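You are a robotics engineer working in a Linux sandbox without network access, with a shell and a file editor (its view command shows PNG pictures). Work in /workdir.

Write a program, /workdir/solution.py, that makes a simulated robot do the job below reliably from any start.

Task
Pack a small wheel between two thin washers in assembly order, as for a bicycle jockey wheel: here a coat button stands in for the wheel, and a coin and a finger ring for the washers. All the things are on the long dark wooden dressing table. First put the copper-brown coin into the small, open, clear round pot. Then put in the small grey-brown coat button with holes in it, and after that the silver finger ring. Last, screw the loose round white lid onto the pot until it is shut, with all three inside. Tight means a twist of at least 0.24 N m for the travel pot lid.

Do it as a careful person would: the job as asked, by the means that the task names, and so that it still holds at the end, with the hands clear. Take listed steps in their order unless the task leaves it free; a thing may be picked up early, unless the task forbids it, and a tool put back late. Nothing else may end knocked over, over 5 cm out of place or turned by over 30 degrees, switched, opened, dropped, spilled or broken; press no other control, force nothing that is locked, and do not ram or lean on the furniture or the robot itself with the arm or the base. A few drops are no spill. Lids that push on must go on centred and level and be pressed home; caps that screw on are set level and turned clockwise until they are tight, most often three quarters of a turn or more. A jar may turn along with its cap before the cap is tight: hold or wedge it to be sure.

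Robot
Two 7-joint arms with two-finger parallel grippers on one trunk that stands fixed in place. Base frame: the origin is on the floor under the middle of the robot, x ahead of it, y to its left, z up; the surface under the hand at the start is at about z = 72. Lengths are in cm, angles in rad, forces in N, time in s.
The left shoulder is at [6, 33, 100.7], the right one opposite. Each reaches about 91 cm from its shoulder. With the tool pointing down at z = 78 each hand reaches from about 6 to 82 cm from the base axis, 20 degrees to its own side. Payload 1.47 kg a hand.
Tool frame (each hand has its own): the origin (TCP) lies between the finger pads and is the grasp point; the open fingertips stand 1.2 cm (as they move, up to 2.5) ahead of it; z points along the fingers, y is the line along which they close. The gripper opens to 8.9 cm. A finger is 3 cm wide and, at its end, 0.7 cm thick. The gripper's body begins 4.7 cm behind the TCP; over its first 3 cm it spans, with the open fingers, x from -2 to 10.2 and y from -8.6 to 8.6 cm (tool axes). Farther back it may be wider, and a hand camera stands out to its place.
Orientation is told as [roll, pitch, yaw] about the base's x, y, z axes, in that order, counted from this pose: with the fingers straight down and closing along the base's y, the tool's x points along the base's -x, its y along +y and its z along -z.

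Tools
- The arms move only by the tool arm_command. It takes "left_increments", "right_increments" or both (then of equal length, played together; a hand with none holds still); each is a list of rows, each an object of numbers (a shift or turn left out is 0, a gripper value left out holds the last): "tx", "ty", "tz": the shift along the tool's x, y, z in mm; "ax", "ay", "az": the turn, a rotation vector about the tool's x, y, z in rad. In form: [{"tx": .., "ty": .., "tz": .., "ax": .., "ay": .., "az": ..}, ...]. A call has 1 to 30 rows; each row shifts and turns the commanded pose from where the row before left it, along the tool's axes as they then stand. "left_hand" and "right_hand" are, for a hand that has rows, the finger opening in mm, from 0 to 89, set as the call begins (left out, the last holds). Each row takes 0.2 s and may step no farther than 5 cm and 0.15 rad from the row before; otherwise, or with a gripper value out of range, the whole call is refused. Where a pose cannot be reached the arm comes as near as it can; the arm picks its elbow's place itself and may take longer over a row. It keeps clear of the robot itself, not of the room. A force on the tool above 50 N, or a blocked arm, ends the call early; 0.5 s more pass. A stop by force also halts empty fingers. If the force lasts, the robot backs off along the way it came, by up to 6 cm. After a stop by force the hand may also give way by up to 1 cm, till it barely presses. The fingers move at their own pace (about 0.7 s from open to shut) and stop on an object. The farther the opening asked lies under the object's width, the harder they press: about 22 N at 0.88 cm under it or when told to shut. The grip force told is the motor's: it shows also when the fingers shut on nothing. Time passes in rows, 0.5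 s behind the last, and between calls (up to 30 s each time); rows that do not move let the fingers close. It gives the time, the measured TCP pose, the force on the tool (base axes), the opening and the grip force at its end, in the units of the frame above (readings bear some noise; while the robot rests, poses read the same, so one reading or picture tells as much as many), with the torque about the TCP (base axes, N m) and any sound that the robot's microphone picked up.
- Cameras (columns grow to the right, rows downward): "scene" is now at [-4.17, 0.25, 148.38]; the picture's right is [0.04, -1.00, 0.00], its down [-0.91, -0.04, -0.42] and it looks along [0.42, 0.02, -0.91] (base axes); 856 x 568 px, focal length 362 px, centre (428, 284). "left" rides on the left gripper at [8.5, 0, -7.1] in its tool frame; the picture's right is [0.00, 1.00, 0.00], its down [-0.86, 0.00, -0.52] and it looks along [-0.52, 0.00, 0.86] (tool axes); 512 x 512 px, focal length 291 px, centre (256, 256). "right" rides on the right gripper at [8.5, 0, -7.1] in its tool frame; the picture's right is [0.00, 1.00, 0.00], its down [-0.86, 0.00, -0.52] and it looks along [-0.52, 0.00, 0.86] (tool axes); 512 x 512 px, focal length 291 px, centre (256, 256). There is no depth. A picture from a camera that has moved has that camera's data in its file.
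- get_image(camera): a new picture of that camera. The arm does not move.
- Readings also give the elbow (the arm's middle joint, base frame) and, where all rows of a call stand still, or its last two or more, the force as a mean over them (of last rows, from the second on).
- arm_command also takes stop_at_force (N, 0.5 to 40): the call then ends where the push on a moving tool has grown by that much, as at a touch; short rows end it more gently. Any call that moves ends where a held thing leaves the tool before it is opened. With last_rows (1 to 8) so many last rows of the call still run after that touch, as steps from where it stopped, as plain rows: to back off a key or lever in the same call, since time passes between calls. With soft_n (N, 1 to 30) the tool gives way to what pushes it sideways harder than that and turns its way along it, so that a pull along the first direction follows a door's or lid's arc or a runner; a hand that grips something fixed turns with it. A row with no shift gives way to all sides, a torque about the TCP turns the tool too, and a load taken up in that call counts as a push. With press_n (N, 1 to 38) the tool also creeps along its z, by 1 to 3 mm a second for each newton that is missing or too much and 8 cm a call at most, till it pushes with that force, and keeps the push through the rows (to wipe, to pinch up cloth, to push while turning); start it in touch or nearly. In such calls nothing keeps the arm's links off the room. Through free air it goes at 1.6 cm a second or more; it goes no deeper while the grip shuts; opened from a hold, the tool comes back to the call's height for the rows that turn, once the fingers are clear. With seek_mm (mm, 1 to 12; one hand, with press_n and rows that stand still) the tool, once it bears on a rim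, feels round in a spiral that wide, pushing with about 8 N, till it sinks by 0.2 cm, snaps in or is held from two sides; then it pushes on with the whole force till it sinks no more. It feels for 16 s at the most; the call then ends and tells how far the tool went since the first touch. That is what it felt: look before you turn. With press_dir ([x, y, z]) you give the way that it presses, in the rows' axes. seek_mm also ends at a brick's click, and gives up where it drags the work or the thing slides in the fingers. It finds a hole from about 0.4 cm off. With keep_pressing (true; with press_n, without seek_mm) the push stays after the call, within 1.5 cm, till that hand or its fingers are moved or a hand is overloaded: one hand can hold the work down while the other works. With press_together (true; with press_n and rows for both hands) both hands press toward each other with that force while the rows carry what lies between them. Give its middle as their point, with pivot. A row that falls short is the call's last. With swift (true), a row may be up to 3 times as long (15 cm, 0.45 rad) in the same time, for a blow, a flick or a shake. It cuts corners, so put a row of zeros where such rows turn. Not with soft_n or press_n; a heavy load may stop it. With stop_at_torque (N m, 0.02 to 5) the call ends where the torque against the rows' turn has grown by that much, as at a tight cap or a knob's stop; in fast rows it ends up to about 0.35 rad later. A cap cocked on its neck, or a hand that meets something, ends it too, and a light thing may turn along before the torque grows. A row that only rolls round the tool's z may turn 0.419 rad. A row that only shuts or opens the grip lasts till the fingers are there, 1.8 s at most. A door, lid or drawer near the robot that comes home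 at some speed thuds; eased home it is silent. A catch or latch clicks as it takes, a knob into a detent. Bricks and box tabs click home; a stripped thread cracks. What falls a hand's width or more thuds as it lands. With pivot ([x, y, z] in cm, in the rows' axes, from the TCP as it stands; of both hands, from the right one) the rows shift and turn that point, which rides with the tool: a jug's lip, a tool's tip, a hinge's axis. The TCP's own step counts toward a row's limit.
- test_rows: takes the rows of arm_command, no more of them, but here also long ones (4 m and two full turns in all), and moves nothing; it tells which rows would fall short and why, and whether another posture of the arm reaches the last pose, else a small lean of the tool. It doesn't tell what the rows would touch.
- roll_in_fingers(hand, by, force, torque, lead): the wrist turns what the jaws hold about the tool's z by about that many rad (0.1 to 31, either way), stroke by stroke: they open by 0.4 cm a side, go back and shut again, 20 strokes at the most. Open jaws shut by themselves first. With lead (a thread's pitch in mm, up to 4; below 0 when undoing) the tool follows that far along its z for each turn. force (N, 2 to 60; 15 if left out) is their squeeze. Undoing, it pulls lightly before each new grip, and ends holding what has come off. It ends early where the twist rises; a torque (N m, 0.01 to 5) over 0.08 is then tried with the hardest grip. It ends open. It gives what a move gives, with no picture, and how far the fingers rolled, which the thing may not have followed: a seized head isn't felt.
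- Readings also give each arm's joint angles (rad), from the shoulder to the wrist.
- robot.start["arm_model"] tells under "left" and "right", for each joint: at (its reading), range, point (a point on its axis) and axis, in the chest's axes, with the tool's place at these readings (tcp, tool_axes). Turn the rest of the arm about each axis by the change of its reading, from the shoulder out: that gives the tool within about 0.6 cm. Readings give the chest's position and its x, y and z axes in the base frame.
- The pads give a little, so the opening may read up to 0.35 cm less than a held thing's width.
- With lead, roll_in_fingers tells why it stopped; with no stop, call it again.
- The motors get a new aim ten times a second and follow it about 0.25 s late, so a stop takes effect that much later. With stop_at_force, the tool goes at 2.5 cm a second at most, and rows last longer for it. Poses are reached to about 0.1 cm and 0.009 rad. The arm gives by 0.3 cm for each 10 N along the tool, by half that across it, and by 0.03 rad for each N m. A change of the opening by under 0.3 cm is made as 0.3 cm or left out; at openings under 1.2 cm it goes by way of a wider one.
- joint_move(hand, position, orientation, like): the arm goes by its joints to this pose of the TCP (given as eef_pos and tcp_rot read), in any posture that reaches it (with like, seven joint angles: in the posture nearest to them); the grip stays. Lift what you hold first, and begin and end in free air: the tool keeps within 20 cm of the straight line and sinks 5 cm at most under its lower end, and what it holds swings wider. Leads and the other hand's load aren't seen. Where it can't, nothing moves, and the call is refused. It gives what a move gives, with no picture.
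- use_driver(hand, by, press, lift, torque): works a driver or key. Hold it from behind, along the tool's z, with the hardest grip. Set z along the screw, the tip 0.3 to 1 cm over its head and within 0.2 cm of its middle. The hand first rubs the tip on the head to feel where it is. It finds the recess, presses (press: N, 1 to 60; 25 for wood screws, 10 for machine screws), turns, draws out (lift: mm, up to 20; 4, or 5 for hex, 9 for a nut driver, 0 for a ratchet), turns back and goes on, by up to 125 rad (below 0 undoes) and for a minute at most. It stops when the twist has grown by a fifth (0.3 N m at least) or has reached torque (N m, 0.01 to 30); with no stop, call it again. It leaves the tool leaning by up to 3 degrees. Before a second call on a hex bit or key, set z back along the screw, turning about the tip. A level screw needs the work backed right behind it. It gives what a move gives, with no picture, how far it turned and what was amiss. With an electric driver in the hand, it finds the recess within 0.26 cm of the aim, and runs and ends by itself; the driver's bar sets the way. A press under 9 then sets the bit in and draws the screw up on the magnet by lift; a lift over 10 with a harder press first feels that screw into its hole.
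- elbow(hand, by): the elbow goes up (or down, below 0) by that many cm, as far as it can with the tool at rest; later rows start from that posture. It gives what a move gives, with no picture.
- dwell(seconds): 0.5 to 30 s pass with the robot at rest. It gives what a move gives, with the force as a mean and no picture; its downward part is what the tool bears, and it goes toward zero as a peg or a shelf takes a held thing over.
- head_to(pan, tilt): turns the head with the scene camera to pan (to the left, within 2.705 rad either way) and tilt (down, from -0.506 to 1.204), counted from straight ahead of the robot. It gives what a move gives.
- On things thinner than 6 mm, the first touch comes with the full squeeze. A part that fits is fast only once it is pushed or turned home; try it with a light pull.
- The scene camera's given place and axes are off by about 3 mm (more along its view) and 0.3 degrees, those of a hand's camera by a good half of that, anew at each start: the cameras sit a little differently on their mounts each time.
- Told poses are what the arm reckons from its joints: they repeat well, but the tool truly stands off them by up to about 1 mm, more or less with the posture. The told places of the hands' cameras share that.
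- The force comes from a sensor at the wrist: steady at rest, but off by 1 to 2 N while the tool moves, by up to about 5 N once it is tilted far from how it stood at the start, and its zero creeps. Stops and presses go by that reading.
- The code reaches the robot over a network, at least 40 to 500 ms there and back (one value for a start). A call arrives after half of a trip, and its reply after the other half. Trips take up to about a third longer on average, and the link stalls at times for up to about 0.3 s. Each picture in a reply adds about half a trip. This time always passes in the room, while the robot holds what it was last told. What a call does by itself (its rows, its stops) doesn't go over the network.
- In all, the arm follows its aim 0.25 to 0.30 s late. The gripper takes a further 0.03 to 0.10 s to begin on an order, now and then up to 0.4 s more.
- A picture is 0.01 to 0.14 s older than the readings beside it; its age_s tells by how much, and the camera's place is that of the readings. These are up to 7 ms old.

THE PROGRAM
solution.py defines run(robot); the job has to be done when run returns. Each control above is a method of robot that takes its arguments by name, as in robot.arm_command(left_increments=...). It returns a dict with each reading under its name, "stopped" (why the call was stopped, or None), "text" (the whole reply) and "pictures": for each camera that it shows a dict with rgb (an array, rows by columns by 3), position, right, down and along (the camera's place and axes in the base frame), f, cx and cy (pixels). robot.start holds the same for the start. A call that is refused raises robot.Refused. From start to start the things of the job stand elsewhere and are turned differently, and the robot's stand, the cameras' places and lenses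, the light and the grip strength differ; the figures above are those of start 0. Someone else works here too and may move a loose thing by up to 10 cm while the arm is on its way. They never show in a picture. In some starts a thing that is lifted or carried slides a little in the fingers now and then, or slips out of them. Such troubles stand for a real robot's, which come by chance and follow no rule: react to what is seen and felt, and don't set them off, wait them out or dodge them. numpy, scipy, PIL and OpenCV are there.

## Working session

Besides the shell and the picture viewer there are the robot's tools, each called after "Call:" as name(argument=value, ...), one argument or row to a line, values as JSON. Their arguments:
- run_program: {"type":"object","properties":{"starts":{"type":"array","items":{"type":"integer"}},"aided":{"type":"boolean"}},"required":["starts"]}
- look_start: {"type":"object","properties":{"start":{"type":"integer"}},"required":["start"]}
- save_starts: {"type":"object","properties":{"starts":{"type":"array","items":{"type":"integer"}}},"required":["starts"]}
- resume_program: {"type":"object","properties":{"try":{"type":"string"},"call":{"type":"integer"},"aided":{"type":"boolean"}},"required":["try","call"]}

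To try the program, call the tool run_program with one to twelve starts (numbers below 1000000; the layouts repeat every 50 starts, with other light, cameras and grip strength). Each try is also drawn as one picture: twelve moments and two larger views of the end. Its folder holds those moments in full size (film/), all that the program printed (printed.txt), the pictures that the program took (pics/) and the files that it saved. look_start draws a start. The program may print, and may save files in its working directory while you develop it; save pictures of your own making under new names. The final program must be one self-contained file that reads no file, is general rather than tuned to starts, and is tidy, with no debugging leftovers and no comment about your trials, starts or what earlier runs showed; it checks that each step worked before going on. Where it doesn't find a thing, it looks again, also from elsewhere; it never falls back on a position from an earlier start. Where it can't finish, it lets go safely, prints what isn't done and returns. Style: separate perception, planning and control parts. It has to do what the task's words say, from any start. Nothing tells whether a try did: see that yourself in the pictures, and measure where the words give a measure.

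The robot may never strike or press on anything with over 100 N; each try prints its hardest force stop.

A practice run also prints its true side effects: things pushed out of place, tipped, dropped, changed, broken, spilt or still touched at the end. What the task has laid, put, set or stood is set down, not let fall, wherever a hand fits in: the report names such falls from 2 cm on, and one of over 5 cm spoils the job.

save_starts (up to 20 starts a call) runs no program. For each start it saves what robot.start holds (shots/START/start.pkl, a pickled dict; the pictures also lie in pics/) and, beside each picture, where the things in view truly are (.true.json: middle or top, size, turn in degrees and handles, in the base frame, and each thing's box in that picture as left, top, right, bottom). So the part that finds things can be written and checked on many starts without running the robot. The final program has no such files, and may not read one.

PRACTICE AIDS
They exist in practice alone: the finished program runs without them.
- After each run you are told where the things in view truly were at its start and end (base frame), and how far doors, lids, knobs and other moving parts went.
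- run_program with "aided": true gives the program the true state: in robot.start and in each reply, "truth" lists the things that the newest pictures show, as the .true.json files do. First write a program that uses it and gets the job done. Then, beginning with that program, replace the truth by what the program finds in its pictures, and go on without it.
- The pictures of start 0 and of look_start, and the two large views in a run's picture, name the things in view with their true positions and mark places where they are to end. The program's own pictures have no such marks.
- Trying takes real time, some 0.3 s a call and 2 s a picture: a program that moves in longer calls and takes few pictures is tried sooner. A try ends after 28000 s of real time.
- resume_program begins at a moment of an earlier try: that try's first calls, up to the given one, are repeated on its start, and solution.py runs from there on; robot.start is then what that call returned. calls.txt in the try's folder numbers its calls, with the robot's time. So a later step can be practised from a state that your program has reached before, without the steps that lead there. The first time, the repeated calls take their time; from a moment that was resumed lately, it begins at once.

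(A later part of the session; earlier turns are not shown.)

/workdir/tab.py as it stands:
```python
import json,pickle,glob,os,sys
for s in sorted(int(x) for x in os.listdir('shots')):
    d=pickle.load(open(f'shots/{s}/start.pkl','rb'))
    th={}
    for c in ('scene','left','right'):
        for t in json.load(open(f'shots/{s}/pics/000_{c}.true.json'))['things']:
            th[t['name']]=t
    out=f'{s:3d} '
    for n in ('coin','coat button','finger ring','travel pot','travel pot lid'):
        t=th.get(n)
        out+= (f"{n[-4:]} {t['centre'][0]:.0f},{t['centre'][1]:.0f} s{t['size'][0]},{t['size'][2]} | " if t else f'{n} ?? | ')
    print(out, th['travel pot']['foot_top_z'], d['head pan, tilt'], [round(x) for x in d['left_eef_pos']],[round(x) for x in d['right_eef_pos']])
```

```bash
cd /workdir && cat src/c_plan.py src/d_arm.py
```

```text
# ======================================================================================
# Planning
# ======================================================================================

TRAVEL_HEIGHT = 92.0  # of the TCP; over everything on the table
STRAIGHT_DOWN = 0.55  # the pitch at which a hand's camera looks straight down
PINCH_PITCH = 0.8  # so that a corner of each finger gets down beside a flat thing
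HOLD_PITCH = -0.8  # the holding hand leans away from the pot's neck, camera down
RING_WALL = 0.985  # a grip this far beside the ring's middle has one finger in its hole
LID_GRIP = 2.83  # from the lid's lower edge up to the TCP
HOLD_OPENING = 7.0
MARGIN = 0.3  # the least room between a hand and what it passes

VIEWPOINTS = (("right", 52, -13), ("left", 52, 15), ("right", 42, -3), ("left", 64, 22), ("right", 62, -5),
              ("left", 43, 22), ("right", 44, -22), ("left", 60, 5), ("right", 57, -27), ("left", 54, 35))


def bearing(side, place):
    dx, dy = place[:2] - SHOULDERS[side]
    return np.arctan2(dy, dx)


def outward_yaw(side, place):
    """The yaw at which a pitched tool points away from its shoulder."""
    return bearing(side, place) + SIDE[side] * np.pi


def posture(side, pose):
    """Joint angles near those of a relaxed arm at this pose, with room to move all round."""
    shoulder = -SIDE[side] * bearing(side, pose.position)
    if pose.pitch < 0:
        return [shoulder, 0.55, 0.0, 2.1, 1.6, 0.6, 0.7]
    swing = SIDE[side] * (pose.yaw - outward_yaw(side, pose.position))
    return [shoulder, 0.5, 0.0, 2.2, 0.0, 1 - 2 * pose.pitch, swing]


def stretch(side, pose):
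    """The distance from the shoulder to the wrist."""
    wrist = pose.position - 24.7 * pose.axes[:, 2]
    return np.linalg.norm(wrist - point(SHOULDERS[side], SHOULDER_HEIGHT))


def in_reach(side, *poses):
    return all(22 < stretch(side, pose) < 68 for pose in poses)


def between(start, end, step, turn):
    """The poses after start, up to end, in even steps of at most that length and turn."""
    count = max(np.linalg.norm(end.position - start.position) / step,
                np.hypot(end.yaw - start.yaw, end.pitch - start.pitch) / turn)
    count = max(1, int(np.ceil(count - 1e-6)))
    return [Pose(*(a + (b - a) * k / count for a, b in zip(start, end))) for k in range(1, count + 1)]


@cache
def hand_points(gap):
    """Points all over the hand at an opening, in the tool frame."""
    inner = gap / 2
    boxes = (((-1.5, inner, 0.6), (1.5, inner + 0.7, 2.5)),  # fingertip
             ((-1.5, inner, -2.0), (1.5, inner + 1.25, 0.6)),  # finger
             ((-2.0, inner, -4.7), (2.0, inner + 2.8, -2.0)),  # linkage
             ((-2.0, 0.0, -8.0), (2.0, inner + 4.2, -4.7)),  # palm
             ((-4.5, 0.0, -14.0), (4.5, 5.5, -8.0)),  # body
             ((4.0, 0.0, -11.0), (10.2, 2.8, -7.2)))  # camera
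    points = []
    for low, high in boxes:
        spans = [np.linspace(a, b, 2 + int((b - a) / 1.6)) for a, b in zip(low, high)]
        points.append(np.stack(np.meshgrid(*spans), -1).reshape(-1, 3))
    return np.vstack([np.vstack(points) * (1, side, 1) for side in (-1, 1)])


def clearance(poses, gap, obstacles):
    """The least distance from the hand, at these poses, to things that stand at given places."""
    points = np.vstack([pose.position + hand_points(gap) @ pose.axes.T for pose in poses])
    least = np.inf
    for thing, place in obstacles.items():
        beside = np.hypot(*(points[:, :2] - place).T) - thing.radius
        above = points[:, 2] - TABLE - thing.height
        least = min(least, np.maximum(beside, above).min())
    return least


def viewing_pose(side, place):
    return Pose(point(place, TRAVEL_HEIGHT), outward_yaw(side, np.asarray(place)), STRAIGHT_DOWN)


def parking_pose(side):
    return viewing_pose(side, (46.0, SIDE[side] * 40.0))


def corner_over(place, z, yaw):
    """The pose that has the fingers' lower corners, and so the camera, over a place."""
    return Pose.placing(FINGER_CORNER, point(place, z), yaw, PINCH_PITCH)


def overhead_yaw(side, place):
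    """A yaw at which this hand can look down at a place, or None."""
    for swing in (0.0, 0.5, 1.0):
        yaw = outward_yaw(side, place) + SIDE[side] * swing
        if in_reach(side, corner_over(place, POT_RIM, yaw), corner_over(place, TRAVEL_HEIGHT - 3, yaw)):
            return yaw
    return None


def pinch_opening(thing):
    return 1.3 if thing is RING else 2 * thing.radius + 0.8


def pinch_pose(thing, place, yaw):
    """The coin and the button are pinched across, the ring by its wall."""
    pose = corner_over(place, TABLE, yaw)
    return pose.shifted(RING_WALL * pose.axes[:, 1]) if thing is RING else pose


def drop_pose(thing, pot, yaw):
    """The fingers do not fit into the pot, so they let go just over its mouth."""
    pose = corner_over(pot, POT_RIM + 0.3, yaw)
    return pose.shifted(0.7 * pose.axes[:, 1]) if thing is RING else pose


def hold_pose(side, pot, direction):
    """The grip low on the pot by a hand that points in this direction."""
    upper_corner = point(pot, TABLE + 0.3 + 3 * np.sin(-HOLD_PITCH)) + 0.5 * heading(direction)
    return Pose.placing(np.array([-1.5, 0.0, 2.3]), upper_corner, direction + SIDE[side] * 2 * np.pi, HOLD_PITCH)


def lid_pose(side, place, lower_edge, direction):
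    """The grip on the lid from above, with the camera toward this direction, away from the holding hand."""
    return Pose(point(place, lower_edge + LID_GRIP), direction + SIDE[side] * np.pi, 0.0)


def plan_pinch(thing, places, failed):
    """The hand and yaw with which to take a thing to the pot, and the room that they leave."""
    place, pot = places[thing], places[POT]
    obstacles = {other: at for other, at in places.items() if other is not thing}
    options = []
    for side in SIDE:
        if overhead_yaw(side, pot) is None:
            continue
        for swing in np.linspace(-1.6, 1.6, 17):
            grasp = pinch_pose(thing, place, outward_yaw(side, place) + swing)
            if not in_reach(side, grasp, grasp.at_height(TRAVEL_HEIGHT)):
                continue
            room = clearance([grasp], pinch_opening(thing), obstacles)
            far = max(distance(place, SHOULDERS[side]), distance(pot, SHOULDERS[side]))
            repeats = sum(hand == side and abs(yaw - grasp.yaw) < 0.3 for hand, yaw in failed)
            cost = far / 10 + 2 * swing ** 2 + 3 * max(0, 1.5 - room) + 50 * max(0, MARGIN - room) + repeats
            options.append((cost, side, grasp.yaw, room))
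    if not options:
        raise Setback(f"no hand reaches both the {thing.name} and the pot")
    return min(options)[1:]


def carrying_ways(side, thing, grasp, places):
    """Ways from a grasp to just short of the pot's mouth, the best first.

    They keep low until they are beside the pot, so that a thing which slips does not fall far.
    """
    pot = places[POT]
    obstacles = {other: at for other, at in places.items() if other is not thing}
    options = []
    for swing in np.linspace(-1.4, 1.4, 15):
        drop = drop_pose(thing, pot, outward_yaw(side, pot) + swing)
        arrival = drop.raised(0.5).shifted(5.7 * heading(drop.yaw))
        for lift in (0.8, 2.2, arrival.position[2] - grasp.position[2]):
            start = grasp.raised(lift)
            foot = arrival.at_height(start.position[2])
            if in_reach(side, foot, arrival, drop) and \
                    clearance(between(start, foot, 1.5, 0.15), pinch_opening(thing), obstacles) > MARGIN:
                cost = distance(start.position, foot.position) + 3 * swing ** 2 + 2 * lift
                options.append((cost, [start, foot, arrival]))
                break
    return [way for _, way in sorted(options, key=lambda option: option[0])]


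def free_spots(known):
    """Places between those where things were seen to lie: these are on the open table top."""
    return [a + (b - a) * share for a, b in combinations(known, 2) for share in np.linspace(0, 1, 13)]


def plan_hold(pot, goals, obstacles, suits):
    """The hand that is to hold the pot, the direction that it points in, and the nearest goal that suits."""
    for goal in sorted(goals, key=lambda goal: distance(goal, pot)):
        track = np.linspace(pot, goal, 12)
        if any(np.hypot(*(track - at).T).min() < min(POT.radius + other.radius + 0.6, distance(pot, at) - 0.1)
               for other, at in obstacles.items()):
            continue
        for swing, side in product((0.8, 1.1, 0.55), SIDE):
            direction = bearing(side, (pot + goal) / 2) - SIDE[side] * swing
            start, end = hold_pose(side, pot, direction), hold_pose(side, goal, direction)
            if suits(side, direction, goal) and overhead_yaw(side, pot) is not None and in_reach(side, start, end) \
                    and clearance([start] + between(start, end, 2.0, 1.0), HOLD_OPENING, obstacles) > MARGIN:
                return side, direction, goal
    raise Setback("there is no place at which to hold the pot")


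def suits_lid_work(lid, holder, direction, goal):
    """Whether the other hand gets at the lid, and at the pot held at the goal, from in front of the holder."""
    turner = OTHER[holder]
    grips = [lid_pose(turner, place, TABLE, direction) for place in (lid, goal)]
    return (lid - goal) @ heading(direction)[:2] > 6.5 and in_reach(turner, *grips)


# ======================================================================================
# Control: one arm
# ======================================================================================

class Arm:
    """An arm with its hand and camera. It keeps track of the commanded pose, from which rows count."""

    def __init__(self, robot, side, readings):
        self.robot, self.side, self.readings = robot, side, readings
        self.corrections = []
        self.parked = False
        self.aim = Pose(np.zeros(3), 0.0, 0.0)
        self.settle()

    def call(self, control, **arguments):
        try:
            reply = getattr(self.robot, control)(**arguments)
        except self.robot.Refused as refusal:
            raise Setback(f"the {self.side} arm refused: {refusal}") from None
        self.readings.update(reply)
        return reply

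    def read(self, name):
        return np.array(self.readings[f"{self.side}_{name}"], float)

    @property
    def position(self):
        return self.read("eef_pos")

    @property
    def axes(self):
        return Rotation.from_euler("xyz", self.read("tcp_rot")).as_matrix() @ DOWNWARD

    @property
    def gap(self):
        return float(self.read("finger_gap"))

    @property
    def holding(self):
        return self.gap > 0.12 and self.read("grasp_force") > 5

    def settle(self):
        """Take the measured pose for the commanded one, as the robot does after a stop."""
        axes = self.axes
        yaw = np.arctan2(-axes[0, 1], axes[1, 1])
        yaw += 2 * np.pi * np.round((self.aim.yaw - yaw) / (2 * np.pi))
        self.aim, self.aim_axes = Pose(self.position, yaw, np.arcsin(axes[2, 0])), axes

    def steps(self, way, step, turn):
        """The rows that lead along a way, each with the pose at its end."""
        last, axes, steps = self.aim, self.aim_axes, []
        for goal in way:
            for pose in between(last, goal, step, turn):
                shift = 10 * axes.T @ (pose.position - last.position)
                rotation = Rotation.from_matrix(axes.T @ pose.axes).as_rotvec()
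                steps.append((dict(zip(("tx", "ty", "tz", "ax", "ay", "az"), map(float, (*shift, *rotation)))), pose))
                last, axes = pose, pose.axes
        return steps

    def command(self, rows, **options):
        self.parked = False
        return self.call("arm_command", **{f"{self.side}_increments": rows}, **options)["stopped"]

    def can_follow(self, *way):
        rows = [row for row, _ in self.steps(way, 15.0, 0.5)]
        return "every row is in reach" in self.call("test_rows", **{f"{self.side}_increments": rows})["text"]

    def follow(self, *way, step=4.0, turn=0.14, **options):
        """Go along a way; returns why the arm was stopped, or None."""
        steps = self.steps(way, step, turn)
        while steps:
            batch, steps = steps[:30], steps[30:]
            stopped = self.command([row for row, _ in batch], **options)
            self.aim = batch[-1][1]
            self.aim_axes = self.aim.axes
            if not stopped and np.linalg.norm(self.position - self.aim.position) > 0.8:
                stopped = "it fell short"
            if stopped:
                self.settle()
                return stopped
        return None

    def move(self, *way, **options):
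        stopped = self.follow(*way, **options)
        if stopped:
            raise Setback(f"the {self.side} arm did not arrive ({stopped.split(';')[0]})")

    def touch(self, goal, force):
        """Creep toward a goal; returns whether the hand met something on the way."""
        return self.follow(goal, step=0.1, stop_at_force=force) is not None

    def grip(self, gap):
        if self.command([{}], **{f"{self.side}_hand": 10 * gap}):
            self.settle()

    def rise(self):
        if self.aim.position[2] < TRAVEL_HEIGHT - 3:
            self.move(self.aim.at_height(TRAVEL_HEIGHT - 2))

    def travel(self, pose):
        """Take the empty hand to high over a pose."""
        self.rise()
        pose = pose.at_height(TRAVEL_HEIGHT)
        self.parked = False
        reply = self.call("joint_move", hand=self.side, position=pose.position.tolist(),
                          orientation=Rotation.from_matrix(pose.axes @ DOWNWARD).as_euler("xyz").tolist(),
                          like=[float(angle) for angle in posture(self.side, pose)])
        self.aim, self.aim_axes = pose, pose.axes
        if reply["stopped"] or np.linalg.norm(self.position - pose.position) > 0.8:
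            self.settle()
            raise Setback(f"the {self.side} arm was stopped on its way")

    def park(self):
        if not self.parked:
            self.travel(parking_pose(self.side))
            self.parked = True

    def look(self):
        """A new view from the hand, corrected by where the pictures so far show the fingertips."""
        picture = self.call("get_image", camera=self.side)["pictures"][self.side]
        if not self.holding and 3.0 < self.gap < 6.5:
            correction = camera_correction(View(picture), self.position, self.axes, self.gap)
            if correction is not None:
                self.corrections.append(correction)
        return View(picture, self.axes @ np.median(self.corrections or [np.zeros(3)], axis=0))
```

```bash
cd /workdir && cat src/e_job.py; cat dev/log.py
```

```text
# ======================================================================================
# Control: the job
# ======================================================================================

ATTEMPTS = 8
HOVER = 7.0  # the last look at a thing is taken this far above the grip
STROKE = 0.6  # a wider stroke would bring the turning fingers against the holding ones

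Delivery = namedtuple("Delivery", "side floor released")


class Job:
    def __init__(self, robot):
        readings = dict(robot.start)
        self.arms = {side: Arm(robot, side, readings) for side in SIDE}
        self.viewpoints = cycle(VIEWPOINTS)
        self.loose = [POT, LID, *CONTENTS]  # what has not gone into the pot
        self.places = {}  # where these are known to stand on the table
        self.first_places = {}
        self.rests = {}  # for a hand that carries a thing, the pose at which it can set it down
        self.tried_pinches = []
        self.delivery = None  # the thing under way: by which hand, the pot's floor before, whether let go over it
        self.holder = None  # the arm that has hold of the pot
        self.home = None  # where the pot stood before it was first held
        self.capped = False
        self.turned = 0.0

    def run(self):
        steps = [(f"put the {thing.name} into the pot", partial(self.pack, thing)) for thing in CONTENTS]
        steps.append(("screw the lid on tight", self.close_pot))
        self.attempt("look over the table", self.take_stock)
        while steps and self.attempt(*steps[0]):
            del steps[0]
        last_steps = [("leave the pot in its place", self.return_pot), ("take the hands clear", self.park)]
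        steps += [step for step in last_steps if not self.attempt(*step)]
        print("Not done: " + "; ".join(name for name, _ in steps) if steps else "The job is done.")

    def attempt(self, name, step):
        """Try a step until it works, letting go of everything after each setback."""
        searches = 0
        for _ in range(ATTEMPTS):
            try:
                step()
                return True
            except Setback as setback:
                print(f"Setback in the step '{name}': {setback}")
                self.withdraw()
                searches += isinstance(setback, Missing)
                if searches == 2:
                    break
        return False

    # ---------------------------------------------------------------- keeping the hands out of the way

    def call_on(self, side):
        self.arms[OTHER[side]].park()
        return self.arms[side]

    def park(self):
        for arm in self.arms.values():
            arm.park()

    def withdraw(self):
        """Set down whatever is held and raise the hands, the one at the pot last."""
        for arm in sorted(self.arms.values(), key=lambda arm: arm is self.holder):
            for step in (partial(self.set_down, arm), arm.rise):
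                try:
                    step()
                except Setback as setback:
                    print(f"Setback in letting go: {setback}")
        self.holder = None

    def set_down(self, arm):
        rest = self.rests.pop(arm.side, None)
        if arm.holding and rest is not None:
            height = rest.position[2] + POT.height + 1.0
            arm.move(arm.aim.at_height(height), rest.at_height(height), step=2.0)
            if not arm.follow(rest.raised(1.0), step=0.5, stop_at_force=5):
                arm.touch(rest.raised(-0.8), 2)
        elif arm.holding and arm is self.holder:
            arm.touch(arm.aim.raised(-1.0), 2)
        if arm.holding:
            arm.grip(HOLD_OPENING if arm is self.holder else arm.gap + 1.0)

    # ---------------------------------------------------------------- looking

    def sight(self, view, thing):
        """Where a view shows a thing: where it was, moved from there or, if its place is unknown, anywhere."""
        if thing in self.places:
            regions = [(self.places[thing], 2.0, 0.35), (self.places[thing], 11.0, 0.2)]
        else:
            regions = [(view.origin, 0.8 * (view.origin[2] - TABLE), 0.2)]
        looks = (POT, CAPPED_POT) if thing is POT and LID not in self.places else (thing,)
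        for region, look in product(regions, looks):
            place = find(view, look, *region, outside=None if thing is POT else self.places.get(POT))
            if place is not None and min(distance(place, shoulder) for shoulder in SHOULDERS.values()) < 80:
                if thing is POT:
                    self.capped = look is CAPPED_POT
                return place
        return None

    def observe(self, arm):
        """Take a picture and note the things in it; returns it, and how far each of them has moved."""
        view, moves = arm.look(), {}
        for thing in self.loose:
            place = self.sight(view, thing)
            if place is not None:
                moves[thing] = distance(place, self.places.get(thing, place))
                self.places[thing] = place
                self.first_places.setdefault(thing, place)
        return view, moves

    def survey(self, enough):
        """Look from one viewpoint after another until enough is known; returns whether it is."""
        for side, x, y in islice(self.viewpoints, len(VIEWPOINTS)):
            if enough():
                return True
            arm = self.call_on(side)
            arm.travel(viewing_pose(side, (x, y)))
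            arm.grip(5.0)
            self.observe(arm)
        return enough()

    def take_stock(self):
        self.park()
        self.survey(lambda: len(self.places) == len(self.loose))

    def require(self, *things):
        for thing in things:
            if not self.survey(lambda: thing in self.places):
                raise Missing(f"the {thing.name} is nowhere to be seen")

    def line_up(self, arm, thing, pose_at, gap, slack=1.5):
        """Bring a hand over a thing, looking from high up and from near by.

        pose_at gives the wanted pose for a place of the thing. Returns that pose and the last view.
        """
        arm.travel(pose_at(self.places[thing]))
        arm.grip(gap)
        for near in (False, True):
            if near:
                arm.move(pose_at(self.places[thing]).raised(HOVER))
            view, moves = self.observe(arm)
            if thing not in moves:
                del self.places[thing]
                raise Setback(f"the {thing.name} is not seen where it was")
            for seen, move in moves.items():
                if move > (slack if seen is thing else 1.5):
                    raise Setback(f"the {seen.name} is {move:.1f} cm from where it was")
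        return pose_at(self.places[thing]), view

    def inspect_pot(self, side):
        """Look straight down into the pot, with this hand if it reaches; returns a picture of its floor."""
        for hand in (side, OTHER[side]):
            yaw = overhead_yaw(hand, self.places[POT])
            if yaw is not None:
                _, view = self.line_up(self.call_on(hand), POT, partial(corner_over, z=TABLE + 2.5, yaw=yaw), 5.0)
                return pot_floor(view, self.places[POT])
        raise Setback("the pot is out of reach")

    # ---------------------------------------------------------------- filling the pot

    def pack(self, thing):
        if self.delivery is None or not self.has_arrived(thing):
            self.deliver(thing)
            if not self.has_arrived(thing):
                raise Setback(f"the {thing.name} has missed the pot")
        self.loose.remove(thing)
        self.delivery, self.tried_pinches = None, []
        print(f"The {thing.name} is in the pot.")

    def has_arrived(self, thing):
        """Whether the thing under way is in the pot, and not back on the table."""
        self.require(POT)
        side, floor, released = self.delivery
        shows = changed_area(floor, self.inspect_pot(side)) > 0.2
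        if not (released and shows):
            self.survey(lambda: thing in self.places)
        if thing in self.places:
            self.delivery = None
            return False
        if not (released or shows):
            raise Missing(f"the {thing.name} is neither in the pot nor on the table")
        return True

    def deliver(self, thing):
        self.require(POT, thing)
        side, yaw, room = plan_pinch(thing, self.places, self.tried_pinches)
        if room < MARGIN and distance(self.places[thing], self.places[POT]) < 7:
            self.hold_pot(lambda holder, direction, goal: distance(goal, self.places[thing]) > 8)
            self.withdraw()
            side, yaw, room = plan_pinch(thing, self.places, self.tried_pinches)
        floor = self.inspect_pot(side)
        arm = self.call_on(side)
        grasp, _ = self.line_up(arm, thing, partial(pinch_pose, thing, yaw=yaw), 5.0)
        self.tried_pinches.append((side, yaw))
        way = next((way for way in carrying_ways(side, thing, grasp, self.places) if arm.can_follow(grasp, *way)), None)
        if way is None:
            raise Setback(f"the {side} arm has no way from the {thing.name} to the pot")

        self.pinch(arm, thing, grasp)
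        del self.places[thing]
        self.delivery = Delivery(side, floor, released=False)
        arm.move(*way, step=2.0)
        self.drop_in(arm, thing)
        self.delivery = self.delivery._replace(released=True)

    def pinch(self, arm, thing, grasp):
        arm.grip(pinch_opening(thing))
        arm.move(grasp.raised(0.5), step=0.5, stop_at_force=5)
        if not arm.touch(grasp.raised(-0.5), 2) or arm.position[2] > grasp.position[2] + 0.15:
            raise Setback(f"the fingers did not get down to the table beside the {thing.name}")
        arm.move(arm.aim.raised(-0.12))
        arm.grip(0.0)
        if not arm.holding:
            raise Setback(f"the fingers have missed the {thing.name}")
        self.rests[arm.side] = grasp

    def drop_in(self, arm, thing):
        pot = self.sight(arm.look(), POT)
        if pot is None:
            arm.move(arm.aim.raised(8.0), step=2.0)
            pot = self.sight(arm.look(), POT)
        if pot is None:
            del self.places[POT]
            raise Setback("the pot is not seen where it was")
        self.places[POT] = pot
        drop = drop_pose(thing, pot, arm.aim.yaw)
        arm.move(drop.raised(0.5), step=2.0)
        arm.move(drop, step=0.5, stop_at_force=4)
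        if not arm.holding:
            raise Setback(f"the {thing.name} has slipped from the fingers")
        del self.rests[arm.side]
        arm.grip(pinch_opening(thing))

    # ---------------------------------------------------------------- holding the pot

    def grip_round(self, arm, thing):
        arm.grip(0.0)
        if abs(arm.gap - 2 * thing.radius) > 0.35:
            raise Setback(f"the fingers do not have the {thing.name} between them")

    def hold_pot(self, suits):
        """Take hold of the pot and bring it to the nearest place that suits; returns the hand's direction."""
        pot = self.places[POT]
        goals = [pot] + free_spots([*self.first_places.values(), pot if self.home is None else self.home])
        obstacles = {thing: place for thing, place in self.places.items() if thing is not POT}
        side, direction, goal = plan_hold(pot, goals, obstacles, suits)
        self.inspect_pot(side)
        if self.home is None:
            self.home = self.places[POT]

        arm, hold = self.call_on(side), hold_pose(side, self.places[POT], direction)
        arm.travel(hold)
        arm.grip(HOLD_OPENING)
        arm.move(hold.raised(8.0))
        arm.move(hold, step=0.5, stop_at_force=5)
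        self.holder = arm
        self.grip_round(arm, POT)
        if goal is not pot:
            self.carry_pot(goal)
        return direction

    def carry_pot(self, goal):
        arm = self.holder
        end = arm.aim.shifted(point(goal - self.places.pop(POT), 0.0))
        arm.move(arm.aim.raised(0.6), end.raised(0.6), step=1.5)
        arm.touch(end.raised(-0.3), 2)
        arm.grip(5.6)  # lets the pot stand up straight, should it have slid in the fingers
        arm.move(end)
        self.grip_round(arm, POT)
        self.places[POT] = goal

    def return_pot(self):
        if self.home is None:
            return
        self.require(POT)
        if self.holder is not None and distance(self.places[POT], self.home) > 0.7:
            self.carry_pot(self.home)
        elif distance(self.places[POT], self.home) > 2.5:
            self.hold_pot(lambda holder, direction, goal: distance(goal, self.home) < 1.0)
        self.withdraw()
        self.inspect_pot("left")
        if distance(self.places[POT], self.home) > 2.5:
            raise Setback("the pot is not back in its place")

    # ---------------------------------------------------------------- the lid

    def close_pot(self):
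        self.require(POT)
        if not self.survey(lambda: LID in self.places or self.capped) or LID not in self.first_places:
            raise Missing("the lid is nowhere to be seen")
        lid = self.places.get(LID, self.first_places[LID])
        direction = self.hold_pot(partial(suits_lid_work, lid))
        arm = self.arms[OTHER[self.holder.side]]
        on_pot = partial(lid_pose, arm.side, lower_edge=LID_SEATED, direction=direction)
        on_table = partial(lid_pose, arm.side, lower_edge=TABLE, direction=direction)
        if self.capped:
            held = self.places[POT]
            self.take_lid_off(arm, self.line_up(arm, POT, on_pot, 6.2)[0], on_table(lid))
            self.places.update({POT: held, LID: lid})

        seat, _ = self.line_up(arm, POT, on_pot, 6.2, slack=0.6)
        grasp, _ = self.line_up(arm, LID, on_table, 6.2)
        arm.move(grasp, step=0.5, stop_at_force=5)
        self.grip_round(arm, LID)
        del self.places[LID]
        self.rests[arm.side] = grasp
        self.seat_lid(arm, seat, direction)
        self.run_lid_down(arm, seat)
        twist = self.tighten_lid(arm, seat)
        print(f"The lid is on: it went round by {np.degrees(self.turned):.0f} degrees and took {twist:.2f} N m.")
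        arm.grip(5.7)
        arm.park()

    def seat_lid(self, arm, seat, direction):
        """Carry the lid low to the pot, lift it over the rim and set it on the start of the thread."""
        start, over = arm.aim.raised(0.8), seat.raised(1.8)
        beside = over.shifted(6.0 * heading(direction))
        arm.move(start, beside.at_height(start.position[2]), beside, over, step=2.0)
        if not (arm.touch(seat.raised(-0.6), 3) and arm.holding):
            raise Setback("the lid has not come down on the pot")
        if arm.position[2] > seat.position[2] + 0.35:
            arm.command([{}, {}], press_n=10, seek_mm=4)
            arm.settle()
        if arm.position[2] > seat.position[2] + 0.35 or not arm.holding:
            raise Setback("the lid does not go down over the pot's neck")
        del self.rests[arm.side]
        self.capped, self.turned = True, 0.0
        arm.grip(5.4)
        arm.settle()

    def regrip_lid(self, arm, pose):
        if arm.holding:
            arm.grip(5.4)
        arm.move(pose, step=0.5)
        self.grip_round(arm, LID)

    def run_lid_down(self, arm, seat):
        """Turn the lid clockwise, stroke by stroke and with a light push, until it meets resistance."""
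        start, end = seat.turned(STROKE / 2).raised(-0.1), seat.turned(-STROKE / 2).raised(-0.23)
        while self.turned < 4 * np.pi:
            self.regrip_lid(arm, start)
            stopped = arm.follow(start.raised(-0.1), end, turn=0.06, stop_at_torque=0.15)
            self.turned += start.yaw - arm.aim.yaw
            if stopped and self.turned < np.pi:
                raise Setback("the lid jams before it is down")
            if stopped:
                return
        raise Setback("the lid's thread does not catch")

    def tighten_lid(self, arm, seat):
        """Turn on in small steps until the wrist feels the twist well over the tight one; returns that twist."""
        start, end = seat.turned(STROKE / 2).raised(-0.15), seat.turned(-STROKE / 2).raised(-0.25)
        peak = 0.0
        for _ in range(4):
            self.regrip_lid(arm, start)
            force, moment = arm.read("contact_force"), arm.read("moment")
            for pose in between(start.raised(-0.1), end, 1.0, 0.04):
                arm.move(pose)
                if distance(arm.read("contact_force"), force) > 7:
                    break  # a push from the side would falsify the twist
                peak = max(peak, arm.read("moment")[2] - moment[2])
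                if peak > 1.6 * TIGHT:
                    return peak
        if peak < 1.15 * TIGHT:
            raise Setback(f"the lid takes a twist of only {peak:.2f} N m")
        return peak

    def take_lid_off(self, arm, seat, rest):
        """Undo a lid that did not go on well, or that has fallen onto the pot, and lay it on the table."""
        arm.move(seat.raised(0.3), step=0.5, stop_at_force=5)
        while self.turned > 0:
            self.regrip_lid(arm, seat.turned(-STROKE / 2))
            arm.move(seat.turned(STROKE / 2), turn=0.06)
            self.turned -= 0.8 * STROKE
        self.regrip_lid(arm, seat.raised(0.3))
        self.rests[arm.side] = rest
        self.capped = False
        self.set_down(arm)


def run(robot):
    Job(robot).run()


import json, warnings
warnings.simplefilter('ignore')
_N = {'coin': 'coin', 'coat button': 'button', 'finger ring': 'ring', 'travel pot': 'pot', 'travel pot lid': 'lid'}
_T = {}; _n = [0]; _log = open('log.txt', 'w')
def _w(*a): print(*a, file=_log, flush=True)
_call = Arm.call
def _logged(self, control, **kw):
    rep = _call(self, control, **kw)
    for t in rep.get('truth') or []:
        if t['name'] in _N:
            k = _N[t['name']]
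            if k in _T and distance(_T[k]['centre'], t['centre']) > 0.5: _w('   TRUTH', k, _T[k]['centre'], '->', t['centre'], 'tilt', t['tilt'])
            _T[k] = t
    rows = kw.get(self.side + '_increments') or []
    extra = {k: v for k, v in kw.items() if not k.endswith('increments') and k not in ('position', 'orientation', 'like', 'hand', 'camera')}
    f = sys._getframe(1); names = []
    while f:
        if isinstance(f.f_locals.get('self'), Job) and f.f_code.co_name not in ('run', 'attempt'): names.append(f.f_code.co_name)
        f = f.f_back
    _w(f"{self.readings['time']:.0f} {'<'.join(names[:2])} {self.side[0]} {control[:9]} {len(rows) or ''} {extra or ''} {self.position.round(2).tolist()} g{self.gap} F{self.read('contact_force').tolist()} M{self.read('moment')[2]} {str(rep.get('stopped') or '')[:75]}", rep['text'][:150] if control == 'test_rows' else '')
    if control == 'get_image':
        p = rep['pictures'][self.side]; nm = f"v{_n[0]:02d}_{'-'.join(n for n in names if n != 'observe')[:26]}"; _n[0] += 1; _w('   PIC', nm)
        cv2.imwrite(nm + '.png', p['rgb'][..., ::-1])
        d = {k: np.array(v).tolist() for k, v in p.items() if k != 'rgb'}
        d.update(truth=[t for t in rep.get('truth') or [] if t['name'] in _N], tcp=self.position.tolist(), axes=self.axes.tolist(), gap=self.gap, side=self.side)
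        json.dump(d, open(nm + '.json', 'w'))
    return rep
Arm.call = _logged
import sys
_sight = Job.sight
def _sight2(self, view, thing):
    p = _sight(self, view, thing)
    if p is not None: _w('     saw', thing.name, p.round(2).tolist(), (p - _T[thing.name]['centre'][:2]).round(2).tolist() if thing.name in _T else '', 'CAPPED' if self.capped and thing is POT else '')
    return p
Job.sight = _sight2
def _wrap(name, show):
    f = globals()[name]
    def g(*a, **k):
        r = f(*a, **k); _w('   ', name.upper(), show(r)); return r
    globals()[name] = g
_wrap('changed_area', lambda r: round(r, 2)); _wrap('plan_pinch', lambda r: r); _wrap('plan_hold', lambda r: r); _wrap('camera_correction', lambda r: r)
_pinch = Job.pinch
def _pinch2(self, arm, thing, grasp):
    _w('    GRASP', grasp.position.round(2).tolist(), round(grasp.yaw - outward_yaw(arm.side, grasp.position), 2), arm.read('joint angles').tolist()); return _pinch(self, arm, thing, grasp)
Job.pinch = _pinch2
_print = print
def print(*a, **k):
    _print(*a, **k)
    if 'file' not in k: _print('PRINT', *a, file=_log, flush=True)
```

```bash
cd /workdir && cat build.sh && ./build.sh dev/log.py && python3 tab.py | head -50
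```

```text
#!/bin/sh
# ./build.sh [extra dev files]: solution.py = src/*.py (+ dev shims such as dev/log.py)
cd /workdir && cat src/a_head.py src/b_sight.py src/c_plan.py src/d_arm.py src/e_job.py "$@" > solution.py
  0 coin 47,18 s2.4,0.2 | tton 49,-7 s1.8,0.4 | ring 48,-19 s1.6,0.2 |  pot 40,-5 s4.9,6.2 |  lid 55,-8 s4.7,1.5 |  [72.0, 78.2] [0.042, 1.14] [44, 15, 106] [39, -25, 110]
  1 coin 57,18 s2.4,0.2 | tton 60,-6 s1.8,0.4 | ring 57,-16 s1.6,0.2 |  pot 62,0 s4.9,6.2 |  lid 65,-8 s4.7,1.5 |  [72.0, 78.2] [0.298, 0.852] [38, 11, 108] [41, -21, 107]
  2 coin 51,12 s2.4,0.2 | tton 52,-8 s1.8,0.4 | ring 52,-22 s1.6,0.2 |  pot 55,6 s4.9,6.2 |  lid 60,-13 s4.7,1.5 |  [72.0, 78.2] [0.194, 1.011] [44, 15, 107] [44, -16, 107]
  3 coin 51,19 s2.4,0.2 | tton 54,-5 s1.8,0.4 | ring 52,-17 s1.6,0.2 |  pot 65,10 s4.9,6.2 |  lid 60,-8 s4.7,1.5 |  [72.0, 78.2] [-0.253, 0.997] [43, 18, 106] [43, -17, 107]
  4 coin 50,21 s2.4,0.2 | tton 54,-1 s1.8,0.4 | ring 50,-11 s1.6,0.2 |  pot 60,10 s4.9,6.2 |  lid 60,-3 s4.7,1.5 |  [72.0, 78.2] [0.449, 0.97] [41, 21, 108] [38, -9, 108]
  5 coin 52,13 s2.4,0.2 | tton 52,-12 s1.8,0.4 | ring 52,-21 s1.6,0.2 |  pot 48,0 s4.9,6.2 |  lid 60,-13 s4.7,1.5 |  [72.0, 78.2] [0.208, 1.066] [43, 16, 107] [40, -23, 109]
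  6 coin 51,17 s2.4,0.2 | tton 52,-7 s1.8,0.4 | ring 53,-19 s1.6,0.2 |  pot 53,0 s4.9,6.2 |  lid 60,-8 s4.7,1.5 |  [72.0, 78.2] [-0.264, 0.909] [43, 16, 101] [43, -16, 105]
  7 coin 54,20 s2.4,0.2 | tton 50,-6 s1.8,0.4 | ring 52,-17 s1.6,0.2 |  pot 54,28 s4.9,6.2 |  lid 60,-8 s4.7,1.5 |  [72.0, 78.2] [0.182, 0.871] [46, 27, 99] [38, -10, 107]
  8 coin 52,12 s2.4,0.2 | tton 52,-12 s1.8,0.4 | ring 53,-20 s1.6,0.2 |  pot 45,-11 s4.9,6.2 |  lid 60,-13 s4.7,1.5 |  [72.0, 78.2] [0.047, 0.81] [50, 9, 106] [39, -24, 105]
  9 coin 52,18 s2.4,0.2 | tton 48,-5 s1.8,0.4 | ring 52,-17 s1.6,0.2 |  pot 53,5 s4.9,6.2 |  lid 60,-8 s4.7,1.5 |  [72.0, 78.2] [-0.014, 0.953] [47, 25, 101] [42, -20, 101]
 10 coin 47,12 s2.4,0.2 | tton 50,-9 s1.8,0.4 | ring 48,-24 s1.6,0.2 |  pot 44,-12 s4.9,6.2 |  lid 55,-13 s4.7,1.5 |  [72.0, 78.2] [-0.099, 0.801] [39, 4, 109] [42, -35, 105]
 11 coin 46,19 s2.4,0.2 | tton 45,-4 s1.8,0.4 | ring 46,-19 s1.6,0.2 |  pot 60,11 s4.9,6.2 |  lid 55,-8 s4.7,1.5 |  [72.0, 78.2] [0.173, 1.068] [46, 23, 103] [49, -22, 100]
 12 coin 56,21 s2.4,0.2 | tton 59,1 s1.8,0.4 | ring 57,-12 s1.6,0.2 |  pot 66,12 s4.9,6.2 |  lid 65,-3 s4.7,1.5 |  [72.0, 78.2] [0.429, 1.016] [42, 19, 104] [44, -15, 99]
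 13 coin 58,20 s2.4,0.2 | tton 57,-4 s1.8,0.4 | ring 57,-18 s1.6,0.2 |  pot 67,13 s4.9,6.2 |  lid 65,-8 s4.7,1.5 |  [72.0, 78.2] [0.099, 0.984] [41, 22, 108] [42, -19, 102]
 14 coin 49,19 s2.4,0.2 | tton 48,-3 s1.8,0.4 | ring 47,-17 s1.6,0.2 |  pot 57,12 s4.9,6.2 |  lid 55,-8 s4.7,1.5 |  [72.0, 78.2] [0.077, 1.096] [40, 23, 108] [45, -11, 105]
 15 coin 51,11 s2.4,0.2 | tton 54,-10 s1.8,0.4 | ring 52,-22 s1.6,0.2 |  pot 51,20 s4.9,6.2 |  lid 60,-13 s4.7,1.5 |  [72.0, 78.2] [-0.002, 0.969] [36, 16, 110] [42, -19, 101]
 16 coin 52,24 s2.4,0.2 | tton 53,1 s1.8,0.4 | ring 52,-13 s1.6,0.2 |  pot 56,32 s4.9,6.2 |  lid 60,-3 s4.7,1.5 |  [72.0, 78.2] [0.297, 0.915] [47, 34, 106] [45, -10, 104]
 17 coin 47,14 s2.4,0.2 | tton 47,-8 s1.8,0.4 | ring 46,-23 s1.6,0.2 |  pot 45,-18 s4.9,6.2 |  lid 55,-13 s4.7,1.5 |  [72.0, 78.2] [0.131, 0.965] [46, 6, 101] [41, -33, 110]
 18 coin 52,18 s2.4,0.2 | tton 49,-6 s1.8,0.4 | ring 51,-18 s1.6,0.2 |  pot 47,1 s4.9,6.2 |  lid 60,-8 s4.7,1.5 |  [72.0, 78.2] [0.129, 0.85] [43, 17, 105] [41, -21, 103]
 19 coin 52,18 s2.4,0.2 | tton 53,-4 s1.8,0.4 | ring 52,-17 s1.6,0.2 |  pot 48,-11 s4.9,6.2 |  lid 60,-8 s4.7,1.5 |  [72.0, 78.2] [0.169, 0.768] [38, 8, 110] [42, -19, 108]
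 20 coin 52,13 s2.4,0.2 | tton 49,-12 s1.8,0.4 | ring 50,-22 s1.6,0.2 |  pot 52,21 s4.9,6.2 |  lid 60,-13 s4.7,1.5 |  [72.0, 78.2] [-0.168, 0.768] [41, 22, 107] [37, -14, 110]
 21 coin 59,25 s2.4,0.2 | tton 58,-1 s1.8,0.4 | ring 59,-14 s1.6,0.2 |  pot 70,27 s4.9,6.2 |  lid 65,-3 s4.7,1.5 |  [72.0, 78.2] [0.229, 1.014] [45, 28, 103] [44, -13, 105]
 22 coin 52,13 s2.4,0.2 | tton 50,-10 s1.8,0.4 | ring 54,-21 s1.6,0.2 |  pot 63,15 s4.9,6.2 |  lid 60,-13 s4.7,1.5 |  [72.0, 78.2] [0.168, 0.778] [35, 17, 110] [42, -19, 105]
 23 coin 49,13 s2.4,0.2 | tton 48,-9 s1.8,0.4 | ring 49,-20 s1.6,0.2 |  pot 57,10 s4.9,6.2 |  lid 55,-13 s4.7,1.5 |  [72.0, 78.2] [-0.03, 0.901] [44, 14, 101] [41, -21, 105]
 24 coin 54,13 s2.4,0.2 | tton 52,-11 s1.8,0.4 | ring 53,-20 s1.6,0.2 |  pot 48,4 s4.9,6.2 |  lid 60,-13 s4.7,1.5 |  [72.0, 78.2] [-0.173, 1.122] [44, 14, 100] [42, -20, 107]
 25 coin 47,18 s2.4,0.2 | tton 49,-5 s1.8,0.4 | ring 47,-17 s1.6,0.2 |  pot 47,13 s4.9,6.2 |  lid 55,-8 s4.7,1.5 |  [72.0, 78.2] [-0.258, 0.974] [41, 21, 108] [38, -8, 108]
 26 coin 50,18 s2.4,0.2 | tton 53,-6 s1.8,0.4 | ring 52,-17 s1.6,0.2 |  pot 57,1 s4.9,6.2 |  lid 60,-8 s4.7,1.5 |  [72.0, 78.2] [0.288, 0.836] [43, 18, 105] [43, -18, 107]
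 27 coin 47,18 s2.4,0.2 | tton 47,-5 s1.8,0.4 | ring 47,-17 s1.6,0.2 |  pot 53,25 s4.9,6.2 |  lid 55,-8 s4.7,1.5 |  [72.0, 78.2] [0.422, 0.874] [39, 26, 108] [46, -9, 104]
 28 coin 56,24 s2.4,0.2 | tton 58,-2 s1.8,0.4 | ring 57,-12 s1.6,0.2 |  pot 68,24 s4.9,6.2 |  lid 65,-3 s4.7,1.5 |  [72.0, 78.2] [0.129, 0.997] [39, 26, 110] [45, -10, 103]
 29 coin 57,18 s2.4,0.2 | tton 54,-3 s1.8,0.4 | ring 58,-18 s1.6,0.2 |  pot 57,-12 s4.9,6.2 | travel pot lid ?? |  [72.0, 78.2] [-0.133, 0.911] [38, 11, 107] [35, -18, 110]
 30 coin 52,23 s2.4,0.2 | tton 50,1 s1.8,0.4 | ring 51,-12 s1.6,0.2 |  pot 63,17 s4.9,6.2 |  lid 60,-3 s4.7,1.5 |  [72.0, 78.2] [0.021, 1.061] [44, 28, 102] [44, -14, 103]
 31 coin 54,15 s2.4,0.2 | tton 50,-8 s1.8,0.4 | ring 54,-20 s1.6,0.2 |  pot 57,21 s4.9,6.2 |  lid 60,-13 s4.7,1.5 |  [72.0, 78.2] [-0.337, 0.77] [39, 25, 108] [43, -18, 103]
 32 coin 57,21 s2.4,0.2 | tton 55,0 s1.8,0.4 | ring 57,-14 s1.6,0.2 |  pot 66,23 s4.9,6.2 |  lid 65,-3 s4.7,1.5 |  [72.0, 78.2] [-0.028, 0.901] [42, 33, 106] [39, -6, 108]
 33 coin 52,13 s2.4,0.2 | tton 55,-8 s1.8,0.4 | ring 53,-20 s1.6,0.2 |  pot 66,15 s4.9,6.2 |  lid 60,-13 s4.7,1.5 |  [72.0, 78.2] [0.117, 0.976] [41, 21, 108] [42, -19, 106]
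 34 coin 54,20 s2.4,0.2 | tton 52,-4 s1.8,0.4 | ring 52,-17 s1.6,0.2 |  pot 59,26 s4.9,6.2 |  lid 60,-8 s4.7,1.5 |  [72.0, 78.2] [0.344, 1.014] [46, 27, 100] [46, -6, 104]
 35 coin 57,24 s2.4,0.2 | tton 54,-1 s1.8,0.4 | ring 56,-13 s1.6,0.2 |  pot 73,23 s4.9,6.2 |  lid 65,-3 s4.7,1.5 |  [72.0, 78.2] [-0.154, 0.836] [47, 26, 100] [38, -11, 109]
 36 coin 58,20 s2.4,0.2 | tton 57,-4 s1.8,0.4 | ring 57,-17 s1.6,0.2 |  pot 70,10 s4.9,6.2 |  lid 65,-8 s4.7,1.5 |  [72.0, 78.2] [0.323, 0.668] [40, 24, 106] [37, -13, 108]
 37 coin 52,23 s2.4,0.2 | tton 53,-1 s1.8,0.4 | ring 51,-14 s1.6,0.2 |  pot 46,16 s4.9,6.2 |  lid 60,-3 s4.7,1.5 |  [72.0, 78.2] [0.368, 1.065] [42, 28, 104] [46, -7, 102]
 38 coin 52,24 s2.4,0.2 | tton 54,0 s1.8,0.4 | ring 51,-14 s1.6,0.2 |  pot 46,11 s4.9,6.2 |  lid 60,-3 s4.7,1.5 |  [72.0, 78.2] [-0.152, 1.107] [46, 27, 102] [43, -16, 107]
 39 coin 56,20 s2.4,0.2 | tton 58,-4 s1.8,0.4 | ring 56,-16 s1.6,0.2 |  pot 51,-10 s4.9,6.2 |  lid 65,-8 s4.7,1.5 |  [72.0, 78.2] [-0.202, 0.922] [44, 13, 106] [41, -27, 105]
```

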